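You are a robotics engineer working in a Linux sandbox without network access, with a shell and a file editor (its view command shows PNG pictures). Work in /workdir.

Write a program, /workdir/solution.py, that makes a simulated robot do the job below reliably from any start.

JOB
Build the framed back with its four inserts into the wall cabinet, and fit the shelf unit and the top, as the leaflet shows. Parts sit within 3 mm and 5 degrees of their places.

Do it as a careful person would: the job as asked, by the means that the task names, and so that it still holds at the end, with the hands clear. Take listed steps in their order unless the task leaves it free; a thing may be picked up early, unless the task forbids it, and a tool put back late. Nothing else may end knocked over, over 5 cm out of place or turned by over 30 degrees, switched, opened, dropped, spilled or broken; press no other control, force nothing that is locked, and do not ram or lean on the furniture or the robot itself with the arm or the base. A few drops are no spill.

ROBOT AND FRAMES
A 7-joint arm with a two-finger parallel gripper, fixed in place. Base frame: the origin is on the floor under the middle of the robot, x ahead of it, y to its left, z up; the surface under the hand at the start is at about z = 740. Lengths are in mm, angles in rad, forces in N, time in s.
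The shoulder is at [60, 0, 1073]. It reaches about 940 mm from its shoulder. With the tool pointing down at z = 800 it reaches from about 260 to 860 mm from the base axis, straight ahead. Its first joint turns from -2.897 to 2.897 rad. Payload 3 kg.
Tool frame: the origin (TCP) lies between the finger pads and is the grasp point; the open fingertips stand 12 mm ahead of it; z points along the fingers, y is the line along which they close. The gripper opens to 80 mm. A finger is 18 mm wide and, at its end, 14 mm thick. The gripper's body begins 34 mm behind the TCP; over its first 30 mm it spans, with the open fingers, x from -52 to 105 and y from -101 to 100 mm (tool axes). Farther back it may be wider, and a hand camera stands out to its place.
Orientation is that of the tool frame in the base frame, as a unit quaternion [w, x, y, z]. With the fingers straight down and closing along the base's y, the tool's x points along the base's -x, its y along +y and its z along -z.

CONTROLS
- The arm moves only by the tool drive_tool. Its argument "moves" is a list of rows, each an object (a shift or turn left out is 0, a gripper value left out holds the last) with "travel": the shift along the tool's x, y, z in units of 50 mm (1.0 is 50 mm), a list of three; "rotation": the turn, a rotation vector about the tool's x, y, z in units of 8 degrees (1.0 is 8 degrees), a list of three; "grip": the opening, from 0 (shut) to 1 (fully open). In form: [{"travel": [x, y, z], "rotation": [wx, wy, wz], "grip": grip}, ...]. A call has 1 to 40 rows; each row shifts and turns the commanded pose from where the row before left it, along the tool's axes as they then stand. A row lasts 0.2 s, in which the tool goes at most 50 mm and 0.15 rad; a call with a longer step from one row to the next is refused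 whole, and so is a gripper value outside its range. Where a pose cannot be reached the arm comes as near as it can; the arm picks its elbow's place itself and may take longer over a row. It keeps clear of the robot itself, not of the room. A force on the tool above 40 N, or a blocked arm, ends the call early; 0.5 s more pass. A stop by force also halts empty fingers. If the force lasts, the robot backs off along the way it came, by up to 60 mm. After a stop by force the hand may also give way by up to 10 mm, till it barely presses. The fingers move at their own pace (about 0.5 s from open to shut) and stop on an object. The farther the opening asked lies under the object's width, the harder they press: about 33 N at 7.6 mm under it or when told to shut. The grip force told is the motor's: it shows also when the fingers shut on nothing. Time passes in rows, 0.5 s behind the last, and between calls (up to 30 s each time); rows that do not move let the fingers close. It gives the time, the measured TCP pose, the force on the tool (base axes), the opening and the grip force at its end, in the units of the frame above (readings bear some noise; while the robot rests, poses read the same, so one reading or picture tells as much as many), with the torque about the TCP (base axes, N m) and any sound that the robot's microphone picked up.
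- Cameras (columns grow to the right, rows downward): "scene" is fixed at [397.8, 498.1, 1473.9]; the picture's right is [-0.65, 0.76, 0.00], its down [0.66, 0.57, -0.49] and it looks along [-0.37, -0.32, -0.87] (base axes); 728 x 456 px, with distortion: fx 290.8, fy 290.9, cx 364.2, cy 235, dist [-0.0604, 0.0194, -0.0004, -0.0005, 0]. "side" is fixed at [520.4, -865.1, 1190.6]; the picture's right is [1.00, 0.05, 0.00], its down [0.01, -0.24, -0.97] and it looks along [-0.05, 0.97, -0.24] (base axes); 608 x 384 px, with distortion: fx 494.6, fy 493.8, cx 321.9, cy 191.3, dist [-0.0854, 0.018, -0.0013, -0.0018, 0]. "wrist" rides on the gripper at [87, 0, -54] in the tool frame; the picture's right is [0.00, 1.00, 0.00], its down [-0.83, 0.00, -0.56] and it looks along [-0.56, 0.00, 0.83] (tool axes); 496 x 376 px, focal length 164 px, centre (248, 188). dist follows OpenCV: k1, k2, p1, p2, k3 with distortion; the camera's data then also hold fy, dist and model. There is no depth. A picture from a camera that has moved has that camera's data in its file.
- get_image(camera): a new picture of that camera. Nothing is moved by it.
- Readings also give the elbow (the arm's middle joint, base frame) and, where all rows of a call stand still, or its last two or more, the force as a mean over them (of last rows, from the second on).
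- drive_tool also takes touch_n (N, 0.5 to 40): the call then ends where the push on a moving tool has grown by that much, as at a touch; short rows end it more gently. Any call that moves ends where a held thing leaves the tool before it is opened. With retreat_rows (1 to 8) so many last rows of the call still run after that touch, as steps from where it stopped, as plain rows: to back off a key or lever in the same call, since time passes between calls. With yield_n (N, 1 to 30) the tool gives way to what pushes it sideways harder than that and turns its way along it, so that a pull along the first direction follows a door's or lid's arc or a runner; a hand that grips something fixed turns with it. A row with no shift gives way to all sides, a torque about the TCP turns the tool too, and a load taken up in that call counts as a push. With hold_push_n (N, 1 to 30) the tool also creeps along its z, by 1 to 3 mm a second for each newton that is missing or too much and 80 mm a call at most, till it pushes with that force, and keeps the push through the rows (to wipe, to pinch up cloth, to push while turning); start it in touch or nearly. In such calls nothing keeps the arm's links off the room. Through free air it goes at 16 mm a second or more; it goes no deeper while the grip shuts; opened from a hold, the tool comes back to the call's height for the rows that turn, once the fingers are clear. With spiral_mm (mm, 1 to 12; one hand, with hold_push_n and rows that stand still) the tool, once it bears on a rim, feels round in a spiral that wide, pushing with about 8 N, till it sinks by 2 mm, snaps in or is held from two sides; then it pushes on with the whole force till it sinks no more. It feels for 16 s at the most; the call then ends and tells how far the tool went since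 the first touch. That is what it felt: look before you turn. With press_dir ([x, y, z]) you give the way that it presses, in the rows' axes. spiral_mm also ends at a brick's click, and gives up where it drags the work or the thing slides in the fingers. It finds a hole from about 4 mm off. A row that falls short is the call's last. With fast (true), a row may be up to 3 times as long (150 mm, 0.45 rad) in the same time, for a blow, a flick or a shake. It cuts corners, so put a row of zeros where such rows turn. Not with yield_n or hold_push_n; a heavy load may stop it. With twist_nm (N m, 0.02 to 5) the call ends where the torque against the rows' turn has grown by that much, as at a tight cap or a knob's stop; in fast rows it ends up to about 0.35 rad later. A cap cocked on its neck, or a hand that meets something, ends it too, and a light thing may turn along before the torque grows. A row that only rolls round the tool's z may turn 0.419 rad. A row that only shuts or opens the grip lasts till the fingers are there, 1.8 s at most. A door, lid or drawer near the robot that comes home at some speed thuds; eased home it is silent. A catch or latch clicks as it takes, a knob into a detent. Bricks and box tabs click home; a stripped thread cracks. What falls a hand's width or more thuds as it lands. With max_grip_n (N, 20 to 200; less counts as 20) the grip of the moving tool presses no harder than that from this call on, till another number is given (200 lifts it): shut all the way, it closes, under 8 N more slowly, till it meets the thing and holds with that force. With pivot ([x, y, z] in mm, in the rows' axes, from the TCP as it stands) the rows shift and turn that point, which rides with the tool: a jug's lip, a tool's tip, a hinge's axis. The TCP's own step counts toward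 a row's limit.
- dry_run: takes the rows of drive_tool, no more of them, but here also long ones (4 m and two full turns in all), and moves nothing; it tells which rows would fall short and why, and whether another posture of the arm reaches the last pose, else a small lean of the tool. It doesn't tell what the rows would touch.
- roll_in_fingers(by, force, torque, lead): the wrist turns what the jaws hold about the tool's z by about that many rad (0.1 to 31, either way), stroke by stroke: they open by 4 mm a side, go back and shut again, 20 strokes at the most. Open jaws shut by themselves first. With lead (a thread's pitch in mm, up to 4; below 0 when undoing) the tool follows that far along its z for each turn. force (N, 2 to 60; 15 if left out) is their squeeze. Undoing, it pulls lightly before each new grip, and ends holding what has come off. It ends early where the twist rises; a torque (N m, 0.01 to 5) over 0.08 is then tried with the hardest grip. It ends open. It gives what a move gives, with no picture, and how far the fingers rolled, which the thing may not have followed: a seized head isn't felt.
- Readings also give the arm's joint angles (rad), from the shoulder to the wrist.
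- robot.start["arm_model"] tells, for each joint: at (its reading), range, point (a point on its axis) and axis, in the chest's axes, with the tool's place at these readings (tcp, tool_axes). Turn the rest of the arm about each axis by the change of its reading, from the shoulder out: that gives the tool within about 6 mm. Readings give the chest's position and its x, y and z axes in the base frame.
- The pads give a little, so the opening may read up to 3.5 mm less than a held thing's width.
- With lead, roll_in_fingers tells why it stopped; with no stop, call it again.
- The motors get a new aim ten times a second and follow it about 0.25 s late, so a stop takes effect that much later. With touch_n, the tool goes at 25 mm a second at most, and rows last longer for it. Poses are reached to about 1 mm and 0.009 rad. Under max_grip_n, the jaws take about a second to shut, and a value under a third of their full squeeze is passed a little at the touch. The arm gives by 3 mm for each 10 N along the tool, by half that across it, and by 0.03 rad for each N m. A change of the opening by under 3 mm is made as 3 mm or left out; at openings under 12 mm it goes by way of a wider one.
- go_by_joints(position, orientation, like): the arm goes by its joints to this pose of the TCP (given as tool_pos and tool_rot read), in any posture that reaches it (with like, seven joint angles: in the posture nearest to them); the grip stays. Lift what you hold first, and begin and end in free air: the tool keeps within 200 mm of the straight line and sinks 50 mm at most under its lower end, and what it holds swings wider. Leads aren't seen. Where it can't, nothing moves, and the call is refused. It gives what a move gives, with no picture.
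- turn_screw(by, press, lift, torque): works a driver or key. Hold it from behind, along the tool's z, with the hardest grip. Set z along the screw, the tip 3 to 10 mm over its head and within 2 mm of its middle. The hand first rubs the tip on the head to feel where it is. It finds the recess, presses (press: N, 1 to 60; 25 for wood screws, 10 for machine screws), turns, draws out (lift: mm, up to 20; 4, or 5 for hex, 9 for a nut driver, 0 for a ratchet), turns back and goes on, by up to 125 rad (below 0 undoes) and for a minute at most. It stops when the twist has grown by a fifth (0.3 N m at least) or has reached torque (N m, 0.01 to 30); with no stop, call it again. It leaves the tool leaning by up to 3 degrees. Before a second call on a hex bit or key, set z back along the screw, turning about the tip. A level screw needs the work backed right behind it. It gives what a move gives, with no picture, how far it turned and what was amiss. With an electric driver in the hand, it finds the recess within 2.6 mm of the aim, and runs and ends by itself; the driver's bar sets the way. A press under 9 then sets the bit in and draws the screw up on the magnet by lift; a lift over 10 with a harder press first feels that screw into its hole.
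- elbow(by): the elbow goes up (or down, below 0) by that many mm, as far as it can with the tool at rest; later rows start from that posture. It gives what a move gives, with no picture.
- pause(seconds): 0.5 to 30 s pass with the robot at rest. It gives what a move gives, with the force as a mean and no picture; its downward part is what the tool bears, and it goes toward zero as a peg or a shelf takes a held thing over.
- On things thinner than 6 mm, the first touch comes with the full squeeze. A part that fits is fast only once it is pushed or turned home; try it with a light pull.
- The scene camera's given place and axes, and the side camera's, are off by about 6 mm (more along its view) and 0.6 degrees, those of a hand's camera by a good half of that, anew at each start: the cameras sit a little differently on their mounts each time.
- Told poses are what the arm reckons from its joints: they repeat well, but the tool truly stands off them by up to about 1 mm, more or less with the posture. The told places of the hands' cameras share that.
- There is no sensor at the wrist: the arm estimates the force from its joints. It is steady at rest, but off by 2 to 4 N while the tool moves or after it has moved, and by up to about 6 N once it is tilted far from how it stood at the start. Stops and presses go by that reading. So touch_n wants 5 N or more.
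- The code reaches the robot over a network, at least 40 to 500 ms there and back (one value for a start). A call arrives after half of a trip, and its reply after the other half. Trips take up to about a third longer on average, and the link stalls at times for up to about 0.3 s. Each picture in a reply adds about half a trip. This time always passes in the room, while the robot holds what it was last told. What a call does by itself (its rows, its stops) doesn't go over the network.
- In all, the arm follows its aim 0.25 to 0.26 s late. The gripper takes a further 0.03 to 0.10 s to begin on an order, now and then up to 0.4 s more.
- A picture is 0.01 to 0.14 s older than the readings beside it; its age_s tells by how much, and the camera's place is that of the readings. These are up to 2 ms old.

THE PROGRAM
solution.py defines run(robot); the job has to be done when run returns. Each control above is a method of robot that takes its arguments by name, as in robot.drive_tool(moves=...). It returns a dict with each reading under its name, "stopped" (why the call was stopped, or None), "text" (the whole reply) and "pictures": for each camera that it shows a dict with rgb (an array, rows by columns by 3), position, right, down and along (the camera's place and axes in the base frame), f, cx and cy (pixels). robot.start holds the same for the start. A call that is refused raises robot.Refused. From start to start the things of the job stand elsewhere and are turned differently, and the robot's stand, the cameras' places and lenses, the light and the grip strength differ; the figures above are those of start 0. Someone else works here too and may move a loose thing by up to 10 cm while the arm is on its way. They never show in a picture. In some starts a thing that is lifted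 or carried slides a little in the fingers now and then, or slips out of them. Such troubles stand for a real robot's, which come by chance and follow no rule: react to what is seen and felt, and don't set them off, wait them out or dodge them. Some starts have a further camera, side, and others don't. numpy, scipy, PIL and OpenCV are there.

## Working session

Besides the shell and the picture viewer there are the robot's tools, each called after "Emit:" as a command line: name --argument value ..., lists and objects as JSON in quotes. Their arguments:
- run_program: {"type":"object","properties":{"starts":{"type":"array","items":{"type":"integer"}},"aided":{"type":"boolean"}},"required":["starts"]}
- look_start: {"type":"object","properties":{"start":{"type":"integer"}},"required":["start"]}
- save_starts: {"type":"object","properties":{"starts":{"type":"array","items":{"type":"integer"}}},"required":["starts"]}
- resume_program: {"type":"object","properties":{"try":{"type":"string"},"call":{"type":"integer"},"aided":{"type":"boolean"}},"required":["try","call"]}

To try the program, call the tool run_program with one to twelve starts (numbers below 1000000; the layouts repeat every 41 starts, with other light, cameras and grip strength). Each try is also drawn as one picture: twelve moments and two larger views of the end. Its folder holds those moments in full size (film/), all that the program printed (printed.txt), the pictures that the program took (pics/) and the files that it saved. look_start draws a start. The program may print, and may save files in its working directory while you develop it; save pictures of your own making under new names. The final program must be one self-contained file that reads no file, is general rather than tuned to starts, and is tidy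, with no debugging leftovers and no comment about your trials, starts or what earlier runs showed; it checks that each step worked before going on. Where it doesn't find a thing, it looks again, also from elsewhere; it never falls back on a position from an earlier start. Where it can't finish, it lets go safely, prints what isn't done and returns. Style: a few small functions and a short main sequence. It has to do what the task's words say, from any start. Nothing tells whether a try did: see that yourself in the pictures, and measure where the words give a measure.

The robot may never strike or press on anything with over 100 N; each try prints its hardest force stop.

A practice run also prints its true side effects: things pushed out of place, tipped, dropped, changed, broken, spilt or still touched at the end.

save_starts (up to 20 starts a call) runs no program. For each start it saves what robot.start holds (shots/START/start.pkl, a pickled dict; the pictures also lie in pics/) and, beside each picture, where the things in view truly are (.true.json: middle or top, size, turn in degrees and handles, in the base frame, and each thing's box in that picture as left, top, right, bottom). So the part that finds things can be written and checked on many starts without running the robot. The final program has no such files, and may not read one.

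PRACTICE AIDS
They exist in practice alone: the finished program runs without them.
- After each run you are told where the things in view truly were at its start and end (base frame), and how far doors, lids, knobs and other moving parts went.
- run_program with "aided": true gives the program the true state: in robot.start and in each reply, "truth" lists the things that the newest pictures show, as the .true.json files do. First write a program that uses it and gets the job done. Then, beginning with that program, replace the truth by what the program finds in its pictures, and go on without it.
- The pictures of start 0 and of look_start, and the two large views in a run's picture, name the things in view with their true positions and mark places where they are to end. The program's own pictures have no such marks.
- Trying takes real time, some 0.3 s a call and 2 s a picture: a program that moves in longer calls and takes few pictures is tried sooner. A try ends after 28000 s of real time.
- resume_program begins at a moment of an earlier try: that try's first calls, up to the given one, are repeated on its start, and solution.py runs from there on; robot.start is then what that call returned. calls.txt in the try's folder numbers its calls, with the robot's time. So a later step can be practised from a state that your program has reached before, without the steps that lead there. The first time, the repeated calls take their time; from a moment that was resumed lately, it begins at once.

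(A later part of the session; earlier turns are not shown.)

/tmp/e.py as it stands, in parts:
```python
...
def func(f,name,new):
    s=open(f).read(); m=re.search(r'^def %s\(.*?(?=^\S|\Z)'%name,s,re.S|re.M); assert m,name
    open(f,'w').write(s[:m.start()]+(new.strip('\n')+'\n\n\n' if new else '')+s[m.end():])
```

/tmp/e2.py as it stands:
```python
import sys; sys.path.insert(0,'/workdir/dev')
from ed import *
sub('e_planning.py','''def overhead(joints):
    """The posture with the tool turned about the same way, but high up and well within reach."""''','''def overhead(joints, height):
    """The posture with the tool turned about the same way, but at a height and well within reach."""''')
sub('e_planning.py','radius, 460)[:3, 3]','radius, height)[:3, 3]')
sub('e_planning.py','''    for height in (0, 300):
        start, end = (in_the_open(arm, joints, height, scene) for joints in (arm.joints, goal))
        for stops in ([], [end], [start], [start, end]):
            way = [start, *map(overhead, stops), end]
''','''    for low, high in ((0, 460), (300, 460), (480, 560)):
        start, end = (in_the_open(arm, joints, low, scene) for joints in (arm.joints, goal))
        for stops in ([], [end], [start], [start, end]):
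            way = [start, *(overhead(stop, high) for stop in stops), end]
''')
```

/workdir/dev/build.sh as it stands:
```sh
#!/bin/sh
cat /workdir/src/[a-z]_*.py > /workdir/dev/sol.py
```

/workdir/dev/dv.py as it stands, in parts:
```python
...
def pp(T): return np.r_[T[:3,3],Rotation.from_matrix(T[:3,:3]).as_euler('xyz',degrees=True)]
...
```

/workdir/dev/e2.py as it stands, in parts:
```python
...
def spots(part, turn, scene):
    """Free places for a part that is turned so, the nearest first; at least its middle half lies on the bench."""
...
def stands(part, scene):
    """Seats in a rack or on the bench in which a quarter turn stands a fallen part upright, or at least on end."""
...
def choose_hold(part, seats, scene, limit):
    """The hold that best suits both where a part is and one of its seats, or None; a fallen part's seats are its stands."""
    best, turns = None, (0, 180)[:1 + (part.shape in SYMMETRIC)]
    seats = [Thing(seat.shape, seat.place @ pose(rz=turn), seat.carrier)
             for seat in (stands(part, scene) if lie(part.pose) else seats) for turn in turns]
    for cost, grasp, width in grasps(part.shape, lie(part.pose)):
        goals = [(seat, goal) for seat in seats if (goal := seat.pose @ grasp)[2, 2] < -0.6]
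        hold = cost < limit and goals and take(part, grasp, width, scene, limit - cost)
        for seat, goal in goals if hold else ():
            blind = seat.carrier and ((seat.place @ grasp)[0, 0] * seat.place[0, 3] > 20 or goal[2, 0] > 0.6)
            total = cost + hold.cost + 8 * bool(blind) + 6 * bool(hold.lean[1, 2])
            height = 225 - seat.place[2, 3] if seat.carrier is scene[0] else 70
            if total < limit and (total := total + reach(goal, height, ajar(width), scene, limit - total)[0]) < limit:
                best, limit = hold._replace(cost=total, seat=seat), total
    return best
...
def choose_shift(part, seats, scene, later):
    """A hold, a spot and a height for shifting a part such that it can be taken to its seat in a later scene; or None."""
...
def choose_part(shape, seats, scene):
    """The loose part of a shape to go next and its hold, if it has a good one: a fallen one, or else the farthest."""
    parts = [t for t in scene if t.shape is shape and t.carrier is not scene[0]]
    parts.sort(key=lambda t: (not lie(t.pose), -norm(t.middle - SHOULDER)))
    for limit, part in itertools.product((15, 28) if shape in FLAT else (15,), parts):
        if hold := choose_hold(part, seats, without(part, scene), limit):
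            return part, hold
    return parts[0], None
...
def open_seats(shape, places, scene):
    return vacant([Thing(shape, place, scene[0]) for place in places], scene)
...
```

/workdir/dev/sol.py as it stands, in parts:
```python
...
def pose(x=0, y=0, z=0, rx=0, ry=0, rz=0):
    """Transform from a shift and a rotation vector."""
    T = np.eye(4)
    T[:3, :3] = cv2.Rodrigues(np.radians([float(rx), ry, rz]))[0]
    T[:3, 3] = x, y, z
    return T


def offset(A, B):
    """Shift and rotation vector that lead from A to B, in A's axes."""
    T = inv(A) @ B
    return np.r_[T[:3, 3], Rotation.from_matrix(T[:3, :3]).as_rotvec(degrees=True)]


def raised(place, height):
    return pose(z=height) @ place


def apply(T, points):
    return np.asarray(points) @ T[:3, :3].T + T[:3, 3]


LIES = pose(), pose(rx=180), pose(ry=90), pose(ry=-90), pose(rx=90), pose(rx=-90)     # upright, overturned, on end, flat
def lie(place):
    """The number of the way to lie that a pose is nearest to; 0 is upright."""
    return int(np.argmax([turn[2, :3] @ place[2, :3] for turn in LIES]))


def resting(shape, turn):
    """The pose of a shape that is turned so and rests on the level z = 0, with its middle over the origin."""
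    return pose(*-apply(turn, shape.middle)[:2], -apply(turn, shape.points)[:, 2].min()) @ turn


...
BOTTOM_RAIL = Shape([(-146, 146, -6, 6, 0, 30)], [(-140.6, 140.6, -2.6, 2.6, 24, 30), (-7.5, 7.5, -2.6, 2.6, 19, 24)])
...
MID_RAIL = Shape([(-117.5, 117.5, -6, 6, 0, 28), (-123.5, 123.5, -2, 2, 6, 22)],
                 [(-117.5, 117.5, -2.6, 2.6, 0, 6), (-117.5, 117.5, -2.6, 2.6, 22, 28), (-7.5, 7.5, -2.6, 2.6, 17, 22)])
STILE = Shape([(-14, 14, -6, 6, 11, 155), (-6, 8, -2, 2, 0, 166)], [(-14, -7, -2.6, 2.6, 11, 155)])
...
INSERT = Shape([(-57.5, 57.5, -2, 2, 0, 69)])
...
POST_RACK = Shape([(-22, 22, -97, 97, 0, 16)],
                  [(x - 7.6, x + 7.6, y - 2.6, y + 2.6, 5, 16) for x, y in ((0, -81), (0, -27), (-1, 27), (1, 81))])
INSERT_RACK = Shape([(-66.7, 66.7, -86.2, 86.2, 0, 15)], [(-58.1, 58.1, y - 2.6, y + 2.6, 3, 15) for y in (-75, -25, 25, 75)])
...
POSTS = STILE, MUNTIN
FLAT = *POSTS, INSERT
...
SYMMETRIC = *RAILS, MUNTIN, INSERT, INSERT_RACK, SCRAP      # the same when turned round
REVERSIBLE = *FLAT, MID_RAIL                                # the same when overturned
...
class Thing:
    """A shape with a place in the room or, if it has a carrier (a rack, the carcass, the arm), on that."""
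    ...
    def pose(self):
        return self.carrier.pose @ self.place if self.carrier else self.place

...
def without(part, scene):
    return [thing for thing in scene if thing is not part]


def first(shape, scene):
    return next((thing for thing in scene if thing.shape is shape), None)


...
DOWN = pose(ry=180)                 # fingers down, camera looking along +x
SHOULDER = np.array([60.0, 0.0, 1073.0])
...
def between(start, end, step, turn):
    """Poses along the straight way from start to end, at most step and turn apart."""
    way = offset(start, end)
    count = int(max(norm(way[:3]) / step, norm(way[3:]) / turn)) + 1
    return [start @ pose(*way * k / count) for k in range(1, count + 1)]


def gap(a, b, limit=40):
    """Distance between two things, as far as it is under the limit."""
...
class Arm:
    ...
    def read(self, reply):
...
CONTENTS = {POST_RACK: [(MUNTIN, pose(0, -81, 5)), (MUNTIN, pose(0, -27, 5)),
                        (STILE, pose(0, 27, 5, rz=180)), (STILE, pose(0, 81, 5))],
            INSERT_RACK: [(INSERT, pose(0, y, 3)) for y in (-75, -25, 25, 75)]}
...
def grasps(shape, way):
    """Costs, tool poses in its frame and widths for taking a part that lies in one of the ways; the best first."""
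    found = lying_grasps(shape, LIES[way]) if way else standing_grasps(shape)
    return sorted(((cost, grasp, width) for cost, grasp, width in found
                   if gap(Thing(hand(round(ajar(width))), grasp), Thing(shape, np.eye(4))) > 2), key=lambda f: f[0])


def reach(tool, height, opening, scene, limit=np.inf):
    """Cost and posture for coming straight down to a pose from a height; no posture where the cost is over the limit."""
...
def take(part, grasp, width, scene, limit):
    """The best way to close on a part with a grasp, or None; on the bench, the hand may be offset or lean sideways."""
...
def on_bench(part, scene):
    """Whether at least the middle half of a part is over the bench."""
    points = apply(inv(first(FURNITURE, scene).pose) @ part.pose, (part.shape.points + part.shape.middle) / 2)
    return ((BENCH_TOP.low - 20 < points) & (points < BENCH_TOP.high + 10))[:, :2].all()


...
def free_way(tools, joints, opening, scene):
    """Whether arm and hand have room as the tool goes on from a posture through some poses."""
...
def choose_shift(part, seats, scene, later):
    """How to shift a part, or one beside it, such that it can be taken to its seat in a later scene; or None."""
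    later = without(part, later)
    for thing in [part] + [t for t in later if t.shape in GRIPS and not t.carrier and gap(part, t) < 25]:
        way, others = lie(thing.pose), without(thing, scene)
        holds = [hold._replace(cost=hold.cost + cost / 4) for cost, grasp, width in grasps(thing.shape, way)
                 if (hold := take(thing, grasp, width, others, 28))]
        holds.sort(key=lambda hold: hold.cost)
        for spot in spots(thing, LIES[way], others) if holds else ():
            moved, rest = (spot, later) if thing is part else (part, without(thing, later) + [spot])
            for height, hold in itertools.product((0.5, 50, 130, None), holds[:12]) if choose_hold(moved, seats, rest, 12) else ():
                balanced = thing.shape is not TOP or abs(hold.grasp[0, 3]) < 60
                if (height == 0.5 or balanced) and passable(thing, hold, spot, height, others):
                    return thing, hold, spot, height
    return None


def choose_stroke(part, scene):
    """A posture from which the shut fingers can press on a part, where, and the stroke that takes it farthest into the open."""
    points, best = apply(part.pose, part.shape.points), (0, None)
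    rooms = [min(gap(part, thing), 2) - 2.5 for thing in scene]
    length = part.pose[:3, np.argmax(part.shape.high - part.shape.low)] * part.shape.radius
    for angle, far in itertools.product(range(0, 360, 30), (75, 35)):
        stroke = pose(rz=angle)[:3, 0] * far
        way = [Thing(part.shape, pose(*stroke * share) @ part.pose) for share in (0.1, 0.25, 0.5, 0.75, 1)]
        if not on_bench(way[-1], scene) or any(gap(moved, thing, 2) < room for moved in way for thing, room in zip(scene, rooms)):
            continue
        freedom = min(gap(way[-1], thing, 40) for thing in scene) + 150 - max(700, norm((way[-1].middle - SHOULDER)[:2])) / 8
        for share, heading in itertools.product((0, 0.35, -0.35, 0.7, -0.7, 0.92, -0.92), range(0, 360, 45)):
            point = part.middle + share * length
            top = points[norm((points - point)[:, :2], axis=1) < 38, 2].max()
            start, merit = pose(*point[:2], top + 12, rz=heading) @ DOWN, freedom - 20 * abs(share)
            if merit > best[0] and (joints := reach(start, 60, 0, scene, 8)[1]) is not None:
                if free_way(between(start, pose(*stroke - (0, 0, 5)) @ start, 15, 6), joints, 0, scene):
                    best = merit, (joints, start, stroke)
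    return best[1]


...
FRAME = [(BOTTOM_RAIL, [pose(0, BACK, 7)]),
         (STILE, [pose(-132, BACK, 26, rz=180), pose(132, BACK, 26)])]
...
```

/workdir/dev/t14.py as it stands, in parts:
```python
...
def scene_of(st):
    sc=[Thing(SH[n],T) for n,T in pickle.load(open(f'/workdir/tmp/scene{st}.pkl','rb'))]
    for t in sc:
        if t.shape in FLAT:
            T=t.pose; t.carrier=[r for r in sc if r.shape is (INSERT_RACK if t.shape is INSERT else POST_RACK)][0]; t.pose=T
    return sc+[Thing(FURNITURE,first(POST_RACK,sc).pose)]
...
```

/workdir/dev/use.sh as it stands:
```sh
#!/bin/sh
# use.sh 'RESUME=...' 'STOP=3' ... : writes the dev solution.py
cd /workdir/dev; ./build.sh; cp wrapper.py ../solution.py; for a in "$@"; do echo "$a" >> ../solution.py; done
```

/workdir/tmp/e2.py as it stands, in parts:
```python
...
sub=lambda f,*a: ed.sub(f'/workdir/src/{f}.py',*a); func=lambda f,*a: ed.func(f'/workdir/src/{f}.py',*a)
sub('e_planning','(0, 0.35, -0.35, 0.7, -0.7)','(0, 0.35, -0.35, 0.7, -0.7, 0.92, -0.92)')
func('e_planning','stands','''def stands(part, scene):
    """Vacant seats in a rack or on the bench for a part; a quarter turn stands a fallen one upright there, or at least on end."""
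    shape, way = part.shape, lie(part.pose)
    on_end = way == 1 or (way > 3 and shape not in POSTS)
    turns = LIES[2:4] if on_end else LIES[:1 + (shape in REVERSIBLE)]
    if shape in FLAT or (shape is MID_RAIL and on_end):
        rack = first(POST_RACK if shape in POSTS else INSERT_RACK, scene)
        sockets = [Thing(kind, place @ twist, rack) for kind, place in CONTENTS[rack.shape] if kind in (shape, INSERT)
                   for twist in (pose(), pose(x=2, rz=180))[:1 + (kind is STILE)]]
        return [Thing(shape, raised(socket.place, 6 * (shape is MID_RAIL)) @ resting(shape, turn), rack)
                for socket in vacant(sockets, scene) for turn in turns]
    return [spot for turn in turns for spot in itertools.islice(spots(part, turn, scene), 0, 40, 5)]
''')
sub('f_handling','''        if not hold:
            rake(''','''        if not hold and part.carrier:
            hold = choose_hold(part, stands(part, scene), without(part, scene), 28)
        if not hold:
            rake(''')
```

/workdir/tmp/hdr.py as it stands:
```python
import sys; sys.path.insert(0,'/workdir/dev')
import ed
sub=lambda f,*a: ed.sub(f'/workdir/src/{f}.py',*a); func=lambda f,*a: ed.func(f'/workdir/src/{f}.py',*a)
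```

```bash
cd /workdir && (cat tmp/hdr.py; cat <<'E'
func('e_planning','stands','''def stands(part, scene):
    """Seats in a rack or on the bench in which a quarter turn stands a fallen part upright, or at least on end."""
    shape, way = part.shape, lie(part.pose)
    on_end = way == 1 or (way > 3 and shape not in POSTS)
    turns = LIES[2:4] if on_end else LIES[:1 + (shape in REVERSIBLE)]
    if shape in FLAT or (shape is MID_RAIL and on_end):
        rack = first(POST_RACK if shape in POSTS else INSERT_RACK, scene)
        sockets = [Thing(kind, place, rack) for kind, place in CONTENTS[rack.shape] if kind in (shape, INSERT)]
        return [Thing(shape, raised(socket.place, 6 * (shape is MID_RAIL)) @ resting(shape, turn), rack)
                for socket in vacant(sockets, scene) for turn in turns]
    return [spot for turn in turns for spot in itertools.islice(spots(part, turn, scene), 0, 40, 5)]
''')
sub('f_handling','''        if not hold and part.carrier:
            hold = choose_hold(part, stands(part, scene), without(part, scene), 28)
''','')
sub('e_planning','''    best, turns = None, (0, 180)[:1 + (part.shape in SYMMETRIC)]
''','''    best, turns = None, (0, 180)[:1 + (part.shape in SYMMETRIC)]
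    drop = 3 * (part.shape is STILE and limit > 15)         # at a pinch, a stile falls the last bit by itself
''')
sub('e_planning','(goal := seat.pose @ grasp)[2, 2]','(goal := raised(seat.pose @ grasp, drop))[2, 2]')
sub('e_planning','''            start, merit = pose(*point[:2], top + 12, rz=heading) @ DOWN,''','''            start, merit = pose(*point[:2], top + 12, rz=heading + direction) @ DOWN,''')
sub('e_planning','''    for angle, far in itertools.product(range(0, 360, 30), (75, 35)):
        stroke = pose(rz=angle)[:3, 0] * far''','''    direction = np.degrees(np.arctan2(length[1], length[0]))
    for angle, far in itertools.product(range(0, 360, 30), (75, 35)):
        stroke = pose(rz=angle + direction)[:3, 0] * far''')
sub('e_planning','reach(start, 60, 0, scene, 8)','reach(start, 60, 0, scene, 12)')
E
) > tmp/e2.py && python3 tmp/e2.py && dev/build.sh && cd dev && python3 - <<'E'
from t14 import *
import t14
sc=scene_of(37); part=first(BOTTOM_RAIL,sc); o=without(part,sc)
t0=time.time(); plan=choose_stroke(part,o); print(time.time()-t0)
if plan:
    print(pp(plan[1]),plan[2],plan[0])
    for share in (1,0.7,0.5):
        P=part.pose; part.pose=pose(*plan[2]*share)@P
        seats=open_seats(*FRAME[0],sc); print(choose_part(BOTTOM_RAIL,seats,sc)[1]); p=choose_shift(part,seats,sc,sc)
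        print(p and (round(p[1].cost,1),offset(DOWN,p[1].grasp),pp(p[2].pose),p[3])); part.pose=P
part.carrier,part.place=sc[0],FRAME[0][1][0]
seats=open_seats(*FRAME[1],sc); part,h=choose_part(STILE,seats,sc); print(pp(part.pose),h.cost); part.carrier,part.place=sc[0],h.seat.place
seats=open_seats(*FRAME[1],sc); part,h=choose_part(STILE,seats,sc); print(pp(part.pose),h and (h.cost,offset(DOWN,h.grasp)))
E
```

```text
1.63250732421875
[320.89 741.03 782.36 180.     0.   -74.3 ] [-72.68  18.52   0.  ] [ 1.23  1.08  0.    0.96 -0.    1.1  -0.61]
None
None
None
None
None
None
[418.28 701.79 745.3    0.1    0.09  90.09] 3.091993440157207
[472.28 701.88 745.21  -0.1   -0.09 -89.91] (np.float64(20.2160681439101), array([  12.,    0., -156.,    0.,   12.,    0.]))
```

```bash
cd /workdir/dev && python3 - <<'E'
from t14 import *
sc=scene_of(37); part=first(BOTTOM_RAIL,sc); o=without(part,sc)
P=part.pose; seats=open_seats(*FRAME[0],sc)
for stroke in ((-72.7,18.5,0),(-75,0,0),(-50,12,0),(-72,-20,0)):
    part.pose=pose(*stroke)@P; print(stroke,[(t.name,round(gap(part,t),1)) for t in o if gap(part,t)<20])
    H=[(round(c,1),offset(DOWN,g).round(),round(h.cost,1),offset(np.eye(4),h.lean)[[1,3]]) for c,g,w in grasps(BOTTOM_RAIL,0) if (h:=take(part,g,w,o,28))]
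    for h in H[:8]: print('  ',h)
S=list(spots(part,LIES[0],o)); print(len(S))
for s in S[:400:10]: 
    h=choose_hold(s,seats,o,12); print(pp(s.pose)[[0,1,5]],h and h.cost)
E
```

```text
(-72.7, 18.5, 0) []
(-75, 0, 0) []
   (12.5, array([-120.,    0.,  -25.,    0.,    0.,    0.]), np.float64(11.1), array([0., 0.]))
   (12.5, array([-120.,    0.,  -25.,   -0.,   -0., -180.]), np.float64(11.1), array([0., 0.]))
   (16.8, array([-136.,    0.,  -25.,    0.,  -12.,    0.]), np.float64(12.5), array([0., 0.]))
   (16.8, array([-136.,    0.,  -25.,   19.,    0., -179.]), np.float64(12.5), array([0., 0.]))
(-50, 12, 0) []
(-72, -20, 0) [('post rack', np.float64(3.8)), ('muntin', np.float64(15.1))]
   (11.8, array([-120.,    0.,  -22.,    0.,    0.,    0.]), np.float64(9.8), array([ 0., -9.]))
   (11.8, array([-120.,    0.,  -22.,   -0.,   -0., -180.]), np.float64(9.0), array([0., 9.]))
   (12.5, array([-120.,    0.,  -25.,    0.,    0.,    0.]), np.float64(9.8), array([ 0., -9.]))
   (12.5, array([-120.,    0.,  -25.,   -0.,   -0., -180.]), np.float64(9.0), array([0., 9.]))
   (16.1, array([-136.,    0.,  -22.,    0.,  -12.,    0.]), np.float64(6.4), array([0., 0.]))
   (16.8, array([-136.,    0.,  -25.,    0.,  -12.,    0.]), np.float64(4.3), array([0., 0.]))
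103
[ 378.98  757.61 -164.3 ] None
[ 446.37  776.56 -164.3 ] None
[ 393.73  834.47 -139.3 ] None
[ 475.41  821.08 -164.3 ] None
[ 416.6   882.45 -139.3 ] None
[ 273.09  727.84 -104.3 ] 7.341836734693877
[475.41 821.08 135.7 ] None
[ 514.07  868.3  -139.3 ] None
[514.07 868.3  135.7 ] None
[514.07 868.3  -74.3 ] None
[727.33 627.02 -74.3 ] None
```

```bash
cd /workdir/dev && python3 - <<'E'
from t14 import *
sc=scene_of(37); part=first(BOTTOM_RAIL,sc); o=without(part,sc)
P=part.pose; seats=open_seats(*FRAME[0],sc)
S=list(spots(part,LIES[0],o))
for stroke in ((-75,0,0),(-72,-20,0),(-100,-10,0),(-60,-5,0)):
    part.pose=pose(*stroke)@P; t0=time.time()
    p=choose_shift(part,seats,sc,sc)
    print(stroke,p and (p[0].name,round(p[1].cost,1),offset(DOWN,p[1].grasp),pp(p[2].pose),p[3]),time.time()-t0)
part.pose=pose(-75)@P
for s in spots(part,LIES[0],o):
    h=choose_hold(s,seats,o,15)
    if h: print(pp(s.pose)[[0,1,5]],h.cost)
E
ls /workdir/shots/37/pics 2>/dev/null; ls /workdir/runs | grep 'start37$'
```

```text
(-75, 0, 0) None 57.61777114868164
(-72, -20, 0) ('bottom rail', np.float64(8.5), array([-136.,    0.,  -25.,    0.,  -12.,    0.]), array([ 273.09,  727.84,  740.  ,    0.  ,    0.  , -104.3 ]), 130) 37.95097041130066
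(-100, -10, 0) None 54.439247846603394
(-60, -5, 0) None 56.91503310203552
000_scene.json
000_scene.png
000_scene.true.json
000_side.json
000_side.png
000_side.true.json
000_wrist.json
000_wrist.png
000_wrist.true.json
013_start37
```

```bash
cd /workdir && (cat tmp/hdr.py; cat <<'E'
func('e_planning','choose_stroke','''def holds_on(part, scene):
    """All the ways to close on a part where it is, the best first."""
    holds = [hold._replace(cost=hold.cost + cost / 4) for cost, grasp, width in grasps(part.shape, lie(part.pose))
             if (hold := take(part, grasp, width, scene, 28))]
    return sorted(holds, key=lambda hold: hold.cost)


def freedom(part, scene):
    """How well the hand can get at a part."""
    hardship = min([hold.cost for hold in holds_on(part, scene)], default=50)
    return 200 + min(gap(part, thing, 40) for thing in scene) - max(700, norm((part.middle - SHOULDER)[:2])) / 8 - hardship


def choose_stroke(part, scene):
    """A posture from which the shut fingers can press on a part, where, and the stroke that takes it farthest into the open."""
    points, best = apply(part.pose, part.shape.points), (0, None)
    rooms = [min(gap(part, thing), 2) - 2.5 for thing in scene]
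    length = part.pose[:3, np.argmax(part.shape.high - part.shape.low)] * part.shape.radius
    direction = np.degrees(np.arctan2(length[1], length[0]))
    for angle, far in itertools.product(range(0, 360, 15), (75, 35)):
        stroke = pose(rz=direction + angle)[:3, 0] * far
        way = [Thing(part.shape, pose(*stroke * share) @ part.pose) for share in (0.1, 0.25, 0.5, 0.75, 1)]
        if not on_bench(way[-1], scene) or any(gap(moved, thing, 2) < room for moved in way for thing, room in zip(scene, rooms)):
            continue
        gain = freedom(way[-1], scene)
        for share, heading in itertools.product((0, 0.35, -0.35, 0.7, -0.7, 0.92, -0.92), range(0, 360, 45)):
            point = part.middle + share * length
            top = points[norm((points - point)[:, :2], axis=1) < 38, 2].max()
            start, merit = pose(*point[:2], top + 12, rz=direction + heading) @ DOWN, gain - 20 * abs(share)
            if merit > best[0] and (joints := reach(start, 60, 0, scene, 12)[1]) is not None:
                if free_way(between(start, pose(*stroke - (0, 0, 5)) @ start, 15, 6), joints, 0, scene):
                    best = merit, (joints, start, stroke)
    return best[1]
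''')
sub('e_planning','''        holds = [hold._replace(cost=hold.cost + cost / 4) for cost, grasp, width in grasps(thing.shape, way)
                 if (hold := take(thing, grasp, width, others, 28))]
        holds.sort(key=lambda hold: hold.cost)
''','''        holds = holds_on(thing, others)
''')
E
) > tmp/e2.py && python3 tmp/e2.py && dev/build.sh && cd dev && python3 - <<'E'
from t14 import *
sc=scene_of(37); part=first(BOTTOM_RAIL,sc); o=without(part,sc); seats=open_seats(*FRAME[0],sc)
for k in range(3):
    t0=time.time(); plan=choose_stroke(part,o); print(time.time()-t0)
    if not plan: break
    print(pp(plan[1]),plan[2])
    # dragged by one point: the far end trails
    p=plan[1][:3,3]; far=2*part.middle-p; q=p+plan[2]; d=(far-q)[:2]; a0=(far-p)[:2]
    turn=np.degrees(np.arctan2(d[1],d[0])-np.arctan2(a0[1],a0[0])) if norm(a0)>100 else 0
    part.pose=pose(q[0],q[1],rz=turn)@pose(-p[0],-p[1])@part.pose; print(pp(part.pose))
    p=choose_shift(part,seats,sc,sc); print(p and (p[0].name,round(p[1].cost,1),offset(DOWN,p[1].grasp),pp(p[2].pose),p[3]),time.time()-t0)
    if p: break
E
```

```text
46.63872051239014
[320.89 741.03 782.36 180.     0.   -74.3 ] [-74.99  -0.92   0.  ]
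[ 377.86  769.28  740.45    0.01    0.05 -167.54]
None 106.67264318466187
48.233500242233276
[277.45 747.09 782.39 180.     0.   102.46] [-33.37  10.55   0.  ]
[ 345.86  772.33  740.45    0.01    0.05 -171.78]
('bottom rail', np.float64(4.6), array([ -75.  ,    0.  ,  -25.  ,  -18.82,   -0.  , -179.01]), array([268.43, 538.87, 740.  ,   0.  ,   0.  , -81.78]), None) 102.06359672546387
```

```bash
cd /workdir && dev/use.sh && cp -r src bak/src_run036
python3 -c "import ast;ast.parse(open('dev/sol.py').read())"; python3 -m pyflakes dev/sol.py 2>&1 | head
```

```text
python3.13: No module named pyflakes
```

Emit:
run_program --starts '[324,290,307,313,319,321,323,325,326,291,299,305]'

```text
start 324: the program ran to its end; ended at 124 s after 65 calls; force stops 0; side effects: none; picture: runs/036_start324/film.png
truly, at the start (base frame, mm): wall cabinet carcass middle [378.0, 381.0, 847.0], turned -103.0 degrees; long rail middle [452.0, 778.0, 755.0], turned -164.0 degrees; long rail middle [462.0, 633.0, 755.0], turned -2.0 degrees; tenoned rail middle [424.0, 581.0, 754.0], turned 3.0 degrees; long stile middle [420.0, 702.0, 828.0], turned 90.0 degrees; short muntin middle [312.0, 702.0, 785.0], turned -90.0 degrees; long stile middle [474.0, 702.0, 828.0], turned -90.0 degrees; short muntin middle [366.0, 702.0, 785.0], turned -90.0 degrees; cherry insert middle [460.0, 78.0, 777.0], turned -90.0 degrees; cherry insert middle [410.0, 78.0, 777.0], turned -90.0 degrees; cherry insert middle [360.0, 78.0, 777.0], turned -90.0 degrees; cherry insert middle [310.0, 78.0, 777.0], turned -90.0 degrees; shelf unit middle [564.0, 63.0, 788.0], turned -86.0 degrees; cabinet top board middle [597.0, 338.0, 759.0], turned -91.0 degrees; scrap tray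 middle [383.0, -65.0, 751.0], turned -90.0 degrees; split insert middle [678.0, 78.0, 742.0], turned -90.0 degrees
truly, at the end (base frame, mm): wall cabinet carcass middle [378.0, 381.0, 847.0], turned -103.0 degrees; long rail middle [452.0, 778.0, 755.0], turned -164.0 degrees; long rail middle [462.0, 633.0, 755.0], turned -2.0 degrees; tenoned rail middle [424.0, 581.0, 754.0], turned 3.0 degrees; long stile middle [420.0, 702.0, 828.0], turned 90.0 degrees; short muntin middle [312.0, 702.0, 785.0], turned -90.0 degrees; long stile middle [474.0, 702.0, 828.0], turned -90.0 degrees; short muntin middle [366.0, 702.0, 785.0], turned -90.0 degrees; cherry insert middle [460.0, 78.0, 777.0], turned -90.0 degrees; cherry insert middle [410.0, 78.0, 777.0], turned -90.0 degrees; cherry insert middle [360.0, 78.0, 777.0], turned -90.0 degrees; cherry insert middle [310.0, 78.0, 777.0], turned -90.0 degrees; shelf unit middle [564.0, 63.0, 788.0], turned -86.0 degrees; cabinet top board middle [597.0, 338.0, 759.0], turned -91.0 degrees
Not done, as not found: middle rail. Still to fit: bottom rail, stile, stile, muntin, insert, insert, middle rail, shelf unit, muntin, insert, insert, top rail, top.
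! end
real 205 s, waiting 65 s, 65 calls

start 290: the program ran to its end; ended at 1035 s after 614 calls; force stops 0; side effects: none; picture: runs/036_start290/film.png
truly, at the start (base frame, mm): 
truly, at the end (base frame, mm): 
! dropped middle rail at [350.42 462.18 844.34] home [350.95 462.25 754.14]
! found again middle rail [ 5.94  6.47  6.85 89.69  8.67  8.74] [0. 1. 0.]
! measured middle rail [ 6.2   6.36  6.41 89.69  8.61  8.67] [-0.  1.  0.]
! withdraw
! put back
! withdraw
! stood up middle rail 3
! dropped middle rail at [658.95  60.95 961.9 ] home [659.15  61.52 872.32]
Not done, as the middle rail is not found. Still to fit: middle rail, shelf unit, muntin, insert, insert, top rail, top.
! end
real 1248 s, waiting 896 s, 614 calls

start 307: the program ran to its end; ended at 988 s after 615 calls; force stops 0; side effects: none; picture: runs/036_start307/film.png
truly, at the start (base frame, mm): 
truly, at the end (base frame, mm): wall cabinet carcass middle [527.0, 331.0, 847.0], turned -62.0 degrees; long rail middle [486.0, 310.0, 762.0], turned 118.0 degrees; long rail middle [486.0, 310.0, 936.0], turned 118.0 degrees; tenoned rail middle [487.0, 310.0, 849.0], turned -62.0 degrees; long stile middle [549.0, 193.0, 849.0], turned -64.0 degrees; short muntin middle [486.0, 310.0, 892.0], turned -64.0 degrees; long stile middle [424.0, 426.0, 849.0], turned 121.0 degrees; short muntin middle [486.0, 310.0, 806.0], turned -62.0 degrees; cherry insert middle [456.0, 367.0, 805.0], turned 118.0 degrees; cherry insert middle [456.0, 367.0, 891.0], turned -62.0 degrees; cherry insert middle [517.0, 252.0, 805.0], turned 118.0 degrees; cherry insert middle [517.0, 253.0, 891.0], turned 118.0 degrees; shelf unit middle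 [564.0, 274.0, 798.0], turned -62.0 degrees; cabinet top board middle [527.0, 332.0, 964.0], turned -62.0 degrees
! end
real 1378 s, waiting 1049 s, 615 calls

start 313: the program ran to its end; ended at 1089 s after 688 calls; force stops 0; side effects: none; picture: runs/036_start313/film.png
truly, at the start (base frame, mm): 
truly, at the end (base frame, mm): wall cabinet carcass middle [440.0, 300.0, 847.0], turned -54.0 degrees; long rail middle [403.0, 274.0, 762.0], turned -54.0 degrees; long rail middle [403.0, 274.0, 936.0], turned 126.0 degrees; tenoned rail middle [403.0, 273.0, 849.0], turned -54.0 degrees; long stile middle [480.0, 166.0, 849.0], turned -55.0 degrees; short muntin middle [403.0, 274.0, 892.0], turned -54.0 degrees; long stile middle [326.0, 381.0, 849.0], turned 127.0 degrees; short muntin middle [403.0, 273.0, 806.0], turned -54.0 degrees; cherry insert middle [365.0, 327.0, 805.0], turned 126.0 degrees; cherry insert middle [441.0, 221.0, 805.0], turned 126.0 degrees; cherry insert middle [365.0, 327.0, 891.0], turned -54.0 degrees; cherry insert middle [441.0, 221.0, 891.0], turned 126.0 degrees; shelf unit middle [484.0, 250.0, 798.0], turned -54.0 degrees; cabinet top board middle [440.0, 301.0, 964.0], turned -54.0 degrees
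! dropped stile at [ 414.57  343.35 1102.69] home [263.07 619.2  827.71]
! found again stile [183.42 -33.   103.9   69.62 -71.49 -73.56] [-0.  1.  0.]
! measured stile [183.39 -32.86 103.34 -69.83 -68.04  64.41] [ 0. -1. -0.]
! stood up stile 0
! end
real 1402 s, waiting 1078 s, 688 calls

start 319: the program ran to its end; ended at 1278 s after 809 calls; force stops 0; side effects: none; picture: runs/036_start319/film.png
truly, at the start (base frame, mm): wall cabinet carcass middle [259.0, 401.0, 847.0], turned -48.0 degrees; long rail middle [-33.0, 503.0, 755.0], turned 136.0 degrees; long rail middle [176.0, 606.0, 755.0], turned 45.0 degrees; tenoned rail middle [82.0, 619.0, 754.0], turned 35.0 degrees; long stile middle [13.0, 652.0, 828.0], turned 135.0 degrees; short muntin middle [-64.0, 576.0, 785.0], turned -45.0 degrees; long stile middle [51.0, 690.0, 828.0], turned -45.0 degrees; short muntin middle [-25.0, 614.0, 785.0], turned -45.0 degrees; cherry insert middle [482.0, 239.0, 777.0], turned -45.0 degrees; cherry insert middle [447.0, 204.0, 777.0], turned -45.0 degrees; cherry insert middle [412.0, 168.0, 777.0], turned -45.0 degrees; cherry insert middle [376.0, 133.0, 777.0], turned -45.0 degrees; shelf unit middle [653.0, 387.0, 788.0], turned 73.0 degrees; cabinet top board middle [395.0, 507.0, 759.0], turned -39.0 degrees; split insert middle [662.0, 410.0, 742.0], turned -13.0 degrees; scrap tray middle [529.0, 83.0, 751.0], turned -45.0 degrees
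truly, at the end (base frame, mm): wall cabinet carcass middle [252.0, 407.0, 847.0], turned -50.0 degrees; long rail middle [217.0, 377.0, 762.0], turned 130.0 degrees; long rail middle [216.0, 377.0, 936.0], turned -50.0 degrees; tenoned rail middle [217.0, 377.0, 849.0], turned -50.0 degrees; long stile middle [302.0, 276.0, 849.0], turned -52.0 degrees; short muntin middle [217.0, 377.0, 892.0], turned -50.0 degrees; long stile middle [131.0, 478.0, 849.0], turned 133.0 degrees; short muntin middle [217.0, 378.0, 806.0], turned -50.0 degrees; cherry insert middle [174.0, 427.0, 805.0], turned -50.0 degrees; cherry insert middle [259.0, 328.0, 805.0], turned 130.0 degrees; cherry insert middle [175.0, 427.0, 891.0], turned -50.0 degrees; cherry insert middle [259.0, 328.0, 891.0], turned -50.0 degrees; shelf unit middle [300.0, 360.0, 798.0], turned -50.0 degrees; cabinet top board middle [251.0, 407.0, 964.0], turned -50.0 degrees
! dropped bottom rail at [207.18 357.95 925.01] home [-32.97 503.62 755.25]
! found again bottom rail [ -0.48 -73.11  21.3   89.79  -5.27  -5.62] [0. 1. 0.]
! measured bottom rail [  -4.12 -102.91   21.16  -89.96    5.68   -5.27] [-0. -1. -0.]
! stood up bottom rail 2
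! found again bottom rail [139.09 158.88   2.07   1.73   1.52 -90.3 ] [-0. -1.  0.]
! measured bottom rail [138.81 158.72   2.05   1.73   1.5  -90.28] [-0. -1.  0.]
! stood up bottom rail 3
! stood up bottom rail 0
! end
real 1550 s, waiting 1215 s, 809 calls

start 321: the program ran to its end; ended at 1074 s after 585 calls; force stops 0; side effects: none; picture: runs/036_start321/film.png
truly, at the start (base frame, mm): 
truly, at the end (base frame, mm): wall cabinet carcass middle [473.0, 322.0, 847.0], turned 142.0 degrees; long rail middle [501.0, 358.0, 762.0], turned -38.0 degrees; long rail middle [501.0, 358.0, 936.0], turned -38.0 degrees; tenoned rail middle [502.0, 358.0, 849.0], turned 142.0 degrees; long stile middle [605.0, 276.0, 849.0], turned -38.0 degrees; short muntin middle [502.0, 358.0, 892.0], turned 141.0 degrees; long stile middle [398.0, 441.0, 849.0], turned 141.0 degrees; short muntin middle [501.0, 358.0, 806.0], turned 140.0 degrees; cherry insert middle [553.0, 317.0, 805.0], turned 141.0 degrees; cherry insert middle [450.0, 399.0, 805.0], turned -38.0 degrees; cherry insert middle [553.0, 318.0, 891.0], turned 142.0 degrees; cherry insert middle [451.0, 398.0, 891.0], turned -38.0 degrees; shelf unit middle [417.0, 359.0, 798.0], turned 141.0 degrees; cabinet top board middle [473.0, 322.0, 964.0], turned 142.0 degrees
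! end
real 1386 s, waiting 1068 s, 585 calls

start 323: the program ran to its end; ended at 1066 s after 629 calls; force stops 0; side effects: none; picture: runs/036_start323/film.png
truly, at the start (base frame, mm): 
truly, at the end (base frame, mm): wall cabinet carcass middle [445.0, 432.0, 847.0], turned -42.0 degrees; long rail middle [414.0, 398.0, 762.0], turned 138.0 degrees; long rail middle [414.0, 398.0, 936.0], turned 138.0 degrees; tenoned rail middle [415.0, 398.0, 849.0], turned 138.0 degrees; long stile middle [513.0, 309.0, 849.0], turned -43.0 degrees; short muntin middle [415.0, 398.0, 892.0], turned -43.0 degrees; long stile middle [316.0, 486.0, 849.0], turned 141.0 degrees; short muntin middle [414.0, 398.0, 806.0], turned -42.0 degrees; cherry insert middle [366.0, 442.0, 805.0], turned -42.0 degrees; cherry insert middle [463.0, 354.0, 805.0], turned 138.0 degrees; cherry insert middle [367.0, 441.0, 891.0], turned -42.0 degrees; cherry insert middle [464.0, 354.0, 891.0], turned -42.0 degrees; shelf unit middle [500.0, 392.0, 798.0], turned -42.0 degrees; cabinet top board middle [445.0, 432.0, 964.0], turned -42.0 degrees; split insert middle [813.0, 428.0, 742.0], turned -45.0 degrees
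! end
real 1448 s, waiting 1109 s, 629 calls

start 325: the program ran to its end; ended at 2007 s after 1354 calls; force stops 0; side effects: none; picture: runs/036_start325/film.png
truly, at the start (base frame, mm): 
truly, at the end (base frame, mm): wall cabinet carcass middle [428.0, 286.0, 847.0], turned -44.0 degrees; long rail middle [396.0, 253.0, 762.0], turned 136.0 degrees; long rail middle [396.0, 253.0, 936.0], turned 136.0 degrees; tenoned rail middle [396.0, 253.0, 849.0], turned 136.0 degrees; long stile middle [491.0, 161.0, 849.0], turned -46.0 degrees; short muntin middle [396.0, 253.0, 892.0], turned -44.0 degrees; long stile middle [301.0, 345.0, 849.0], turned 137.0 degrees; short muntin middle [396.0, 253.0, 806.0], turned -44.0 degrees; cherry insert middle [349.0, 299.0, 805.0], turned 136.0 degrees; cherry insert middle [349.0, 298.0, 891.0], turned -44.0 degrees; cherry insert middle [444.0, 207.0, 805.0], turned 136.0 degrees; cherry insert middle [443.0, 208.0, 891.0], turned 136.0 degrees; shelf unit middle [480.0, 244.0, 798.0], turned -44.0 degrees; cabinet top board middle [428.0, 286.0, 964.0], turned -44.0 degrees; split insert middle [813.0, 287.0, 742.0], turned -45.0 degrees
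73  -7.2   57.65   6.04 -90.19  -5.92] [ 0.99  0.13 -0.01]
! measured insert [ 15.79  -6.63  57.89   6.43 -90.17  -5.87] [ 0.99  0.13 -0.01]
! withdraw
! put back
! withdraw
! stood up insert 0
! withdraw
! put back
! found again insert [51.16 -4.58 13.56 89.96 -4.11 -4.1 ] [ 0.  1. -0.]
! measured insert [51.1  -4.44 14.1  90.   -4.02 -4.  ] [ 0.  1. -0.]
! stood up insert 2
! found again insert [ 0.75 -7.3   0.02 -0.18 -0.31  7.47] [-0.99  0.13  0.  ]
! measured insert [ 0.29 -7.1  -0.32 -0.26  0.26  7.73] [-0.99  0.13 -0.01]
! stood up insert 0
! end
real 2387 s, waiting 2009 s, 1354 calls

start 326: the program ran to its end; ended at 848 s after 517 calls; force stops 1, the hardest at 40 N; side effects: wc rail mid on the floor; picture: runs/036_start326/film.png
truly, at the start (base frame, mm): wall cabinet carcass middle [465.0, 335.0, 847.0], turned -43.0 degrees; long rail middle [356.0, 497.0, 755.0], turned 45.0 degrees; long rail middle [298.0, 544.0, 755.0], turned 46.0 degrees; tenoned rail middle [324.0, 529.0, 754.0], turned 45.0 degrees; long stile middle [225.0, 581.0, 828.0], turned 135.0 degrees; short muntin middle [148.0, 505.0, 785.0], turned -45.0 degrees; long stile middle [263.0, 619.0, 828.0], turned -45.0 degrees; short muntin middle [187.0, 543.0, 785.0], turned -45.0 degrees; cherry insert middle [694.0, 168.0, 777.0], turned -45.0 degrees; cherry insert middle [659.0, 133.0, 777.0], turned -45.0 degrees; cherry insert middle [624.0, 98.0, 777.0], turned -45.0 degrees; cherry insert middle [588.0, 62.0, 777.0], turned -45.0 degrees; shelf unit middle [775.0, 216.0, 788.0], turned -24.0 degrees; cabinet top board middle [662.0, 499.0, 759.0], turned -125.0 degrees; scrap tray middle [741.0, 13.0, 751.0], turned -45.0 degrees
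truly, at the end (base frame, mm): wall cabinet carcass middle [478.0, 318.0, 847.0], turned -42.0 degrees; long rail middle [448.0, 283.0, 762.0], turned 138.0 degrees; long rail middle [298.0, 544.0, 755.0], turned 46.0 degrees; tenoned rail middle [349.0, -149.0, 6.0], turned -63.0 degrees; long stile middle [545.0, 194.0, 849.0], turned -42.0 degrees; short muntin middle [148.0, 505.0, 785.0], turned -45.0 degrees; long stile middle [350.0, 372.0, 849.0], turned 138.0 degrees; short muntin middle [448.0, 283.0, 806.0], turned -42.0 degrees; cherry insert middle [400.0, 326.0, 805.0], turned -42.0 degrees; cherry insert middle [497.0, 238.0, 805.0], turned 138.0 degrees; cherry insert middle [624.0, 98.0, 777.0], turned -45.0 degrees; cherry insert middle [588.0, 62.0, 777.0], turned -45.0 degrees; shelf unit middle [775.0, 216.0, 788.0], turned -24.0 degrees; cabinet top board middle [662.0, 499.0, 759.0], turned -125.0 degrees
! withdraw
Not done, as the middle rail is not seen in its place. Still to fit: shelf unit, muntin, insert, insert, top rail, top.
! end
real 1111 s, waiting 813 s, 517 calls

start 291: the program ran to its end; ended at 1049 s after 649 calls; force stops 0; side effects: none; picture: runs/036_start291/film.png
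truly, at the start (base frame, mm): 
truly, at the end (base frame, mm): wall cabinet carcass middle [384.0, 488.0, 847.0], turned -46.0 degrees; long rail middle [351.0, 456.0, 762.0], turned 134.0 degrees; long rail middle [351.0, 456.0, 936.0], turned 134.0 degrees; tenoned rail middle [351.0, 456.0, 849.0], turned 134.0 degrees; long stile middle [443.0, 361.0, 849.0], turned -48.0 degrees; short muntin middle [350.0, 456.0, 892.0], turned -46.0 degrees; long stile middle [258.0, 550.0, 849.0], turned 135.0 degrees; short muntin middle [351.0, 456.0, 806.0], turned -45.0 degrees; cherry insert middle [305.0, 503.0, 805.0], turned 134.0 degrees; cherry insert middle [396.0, 409.0, 805.0], turned 135.0 degrees; cherry insert middle [305.0, 503.0, 891.0], turned -46.0 degrees; cherry insert middle [396.0, 410.0, 891.0], turned 135.0 degrees; shelf unit middle [434.0, 444.0, 798.0], turned -46.0 degrees; cabinet top board middle [383.0, 488.0, 964.0], turned -46.0 degrees
! end
real 1448 s, waiting 1091 s, 649 calls

start 299: the program ran to its end; ended at 1251 s after 740 calls; force stops 0; side effects: none; picture: runs/036_start299/film.png
truly, at the start (base frame, mm): 
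truly, at the end (base frame, mm): wall cabinet carcass middle [370.0, 352.0, 847.0], turned -41.0 degrees; long rail middle [340.0, 317.0, 762.0], turned 139.0 degrees; long rail middle [340.0, 317.0, 936.0], turned -41.0 degrees; tenoned rail middle [340.0, 317.0, 849.0], turned -41.0 degrees; long stile middle [440.0, 230.0, 849.0], turned -41.0 degrees; short muntin middle [340.0, 317.0, 892.0], turned -41.0 degrees; long stile middle [240.0, 404.0, 849.0], turned 141.0 degrees; short muntin middle [340.0, 317.0, 806.0], turned -41.0 degrees; cherry insert middle [291.0, 360.0, 805.0], turned -41.0 degrees; cherry insert middle [389.0, 274.0, 805.0], turned 139.0 degrees; cherry insert middle [291.0, 360.0, 891.0], turned -41.0 degrees; cherry insert middle [389.0, 275.0, 891.0], turned 139.0 degrees; shelf unit middle [424.0, 313.0, 798.0], turned -41.0 degrees; cabinet top board middle [370.0, 352.0, 964.0], turned -41.0 degrees; split insert middle [742.0, 358.0, 742.0], turned -45.0 degrees
! withdraw
! dropped top at [491.64 480.62 976.67] home [522.87 504.81 758.43]
! found again top [ -0.08 -33.44   0.02   0.26  -0.04  -0.2 ] [-0.  0.  1.]
! end
real 1611 s, waiting 1315 s, 740 calls

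start 305: the program ran to its end; ended at 982 s after 584 calls; force stops 0; side effects: none; picture: runs/036_start305/film.png
truly, at the start (base frame, mm): 
truly, at the end (base frame, mm): wall cabinet carcass middle [395.0, 357.0, 847.0], turned 141.0 degrees; long rail middle [424.0, 393.0, 762.0], turned -39.0 degrees; long rail middle [424.0, 393.0, 936.0], turned -39.0 degrees; tenoned rail middle [424.0, 393.0, 849.0], turned 141.0 degrees; long stile middle [527.0, 311.0, 849.0], turned -39.0 degrees; short muntin middle [424.0, 393.0, 892.0], turned 141.0 degrees; long stile middle [321.0, 476.0, 849.0], turned 142.0 degrees; short muntin middle [424.0, 393.0, 806.0], turned 141.0 degrees; cherry insert middle [475.0, 353.0, 805.0], turned 141.0 degrees; cherry insert middle [373.0, 434.0, 805.0], turned -39.0 degrees; cherry insert middle [475.0, 352.0, 891.0], turned 141.0 degrees; cherry insert middle [374.0, 434.0, 891.0], turned 141.0 degrees; shelf unit middle [339.0, 394.0, 798.0], turned 141.0 degrees; cabinet top board middle [395.0, 358.0, 964.0], turned 141.0 degrees
! end
real 1369 s, waiting 1039 s, 584 calls
```

```bash
cd /workdir && ls && cat dev/show.sh && wc -l src/*.py && ls runs | tail -15
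```

```text
__pycache__
bak
dev
pics
runs
shots
solution.py
src
start0
tmp
#!/bin/sh
cat /workdir/runs/$1/log.txt | grep -v '#.*w=[0-9.]* $' | grep -v '#.*picture' | sed 's/p=\[[^]]*\]//; s/ T=\[[^]]*\]//; s/  */ /g; s/the force on the tool changed.*/touch/'
  199 src/a_geometry.py
  304 src/b_vision.py
  154 src/c_arm.py
  169 src/d_survey.py
  261 src/e_planning.py
  189 src/f_handling.py
  313 src/g_placing.py
   50 src/h_main.py
 1639 total
035_start276
035_start278
035_start281
036_start290
036_start291
036_start299
036_start305
036_start307
036_start313
036_start319
036_start321
036_start323
036_start324
036_start325
036_start326
```

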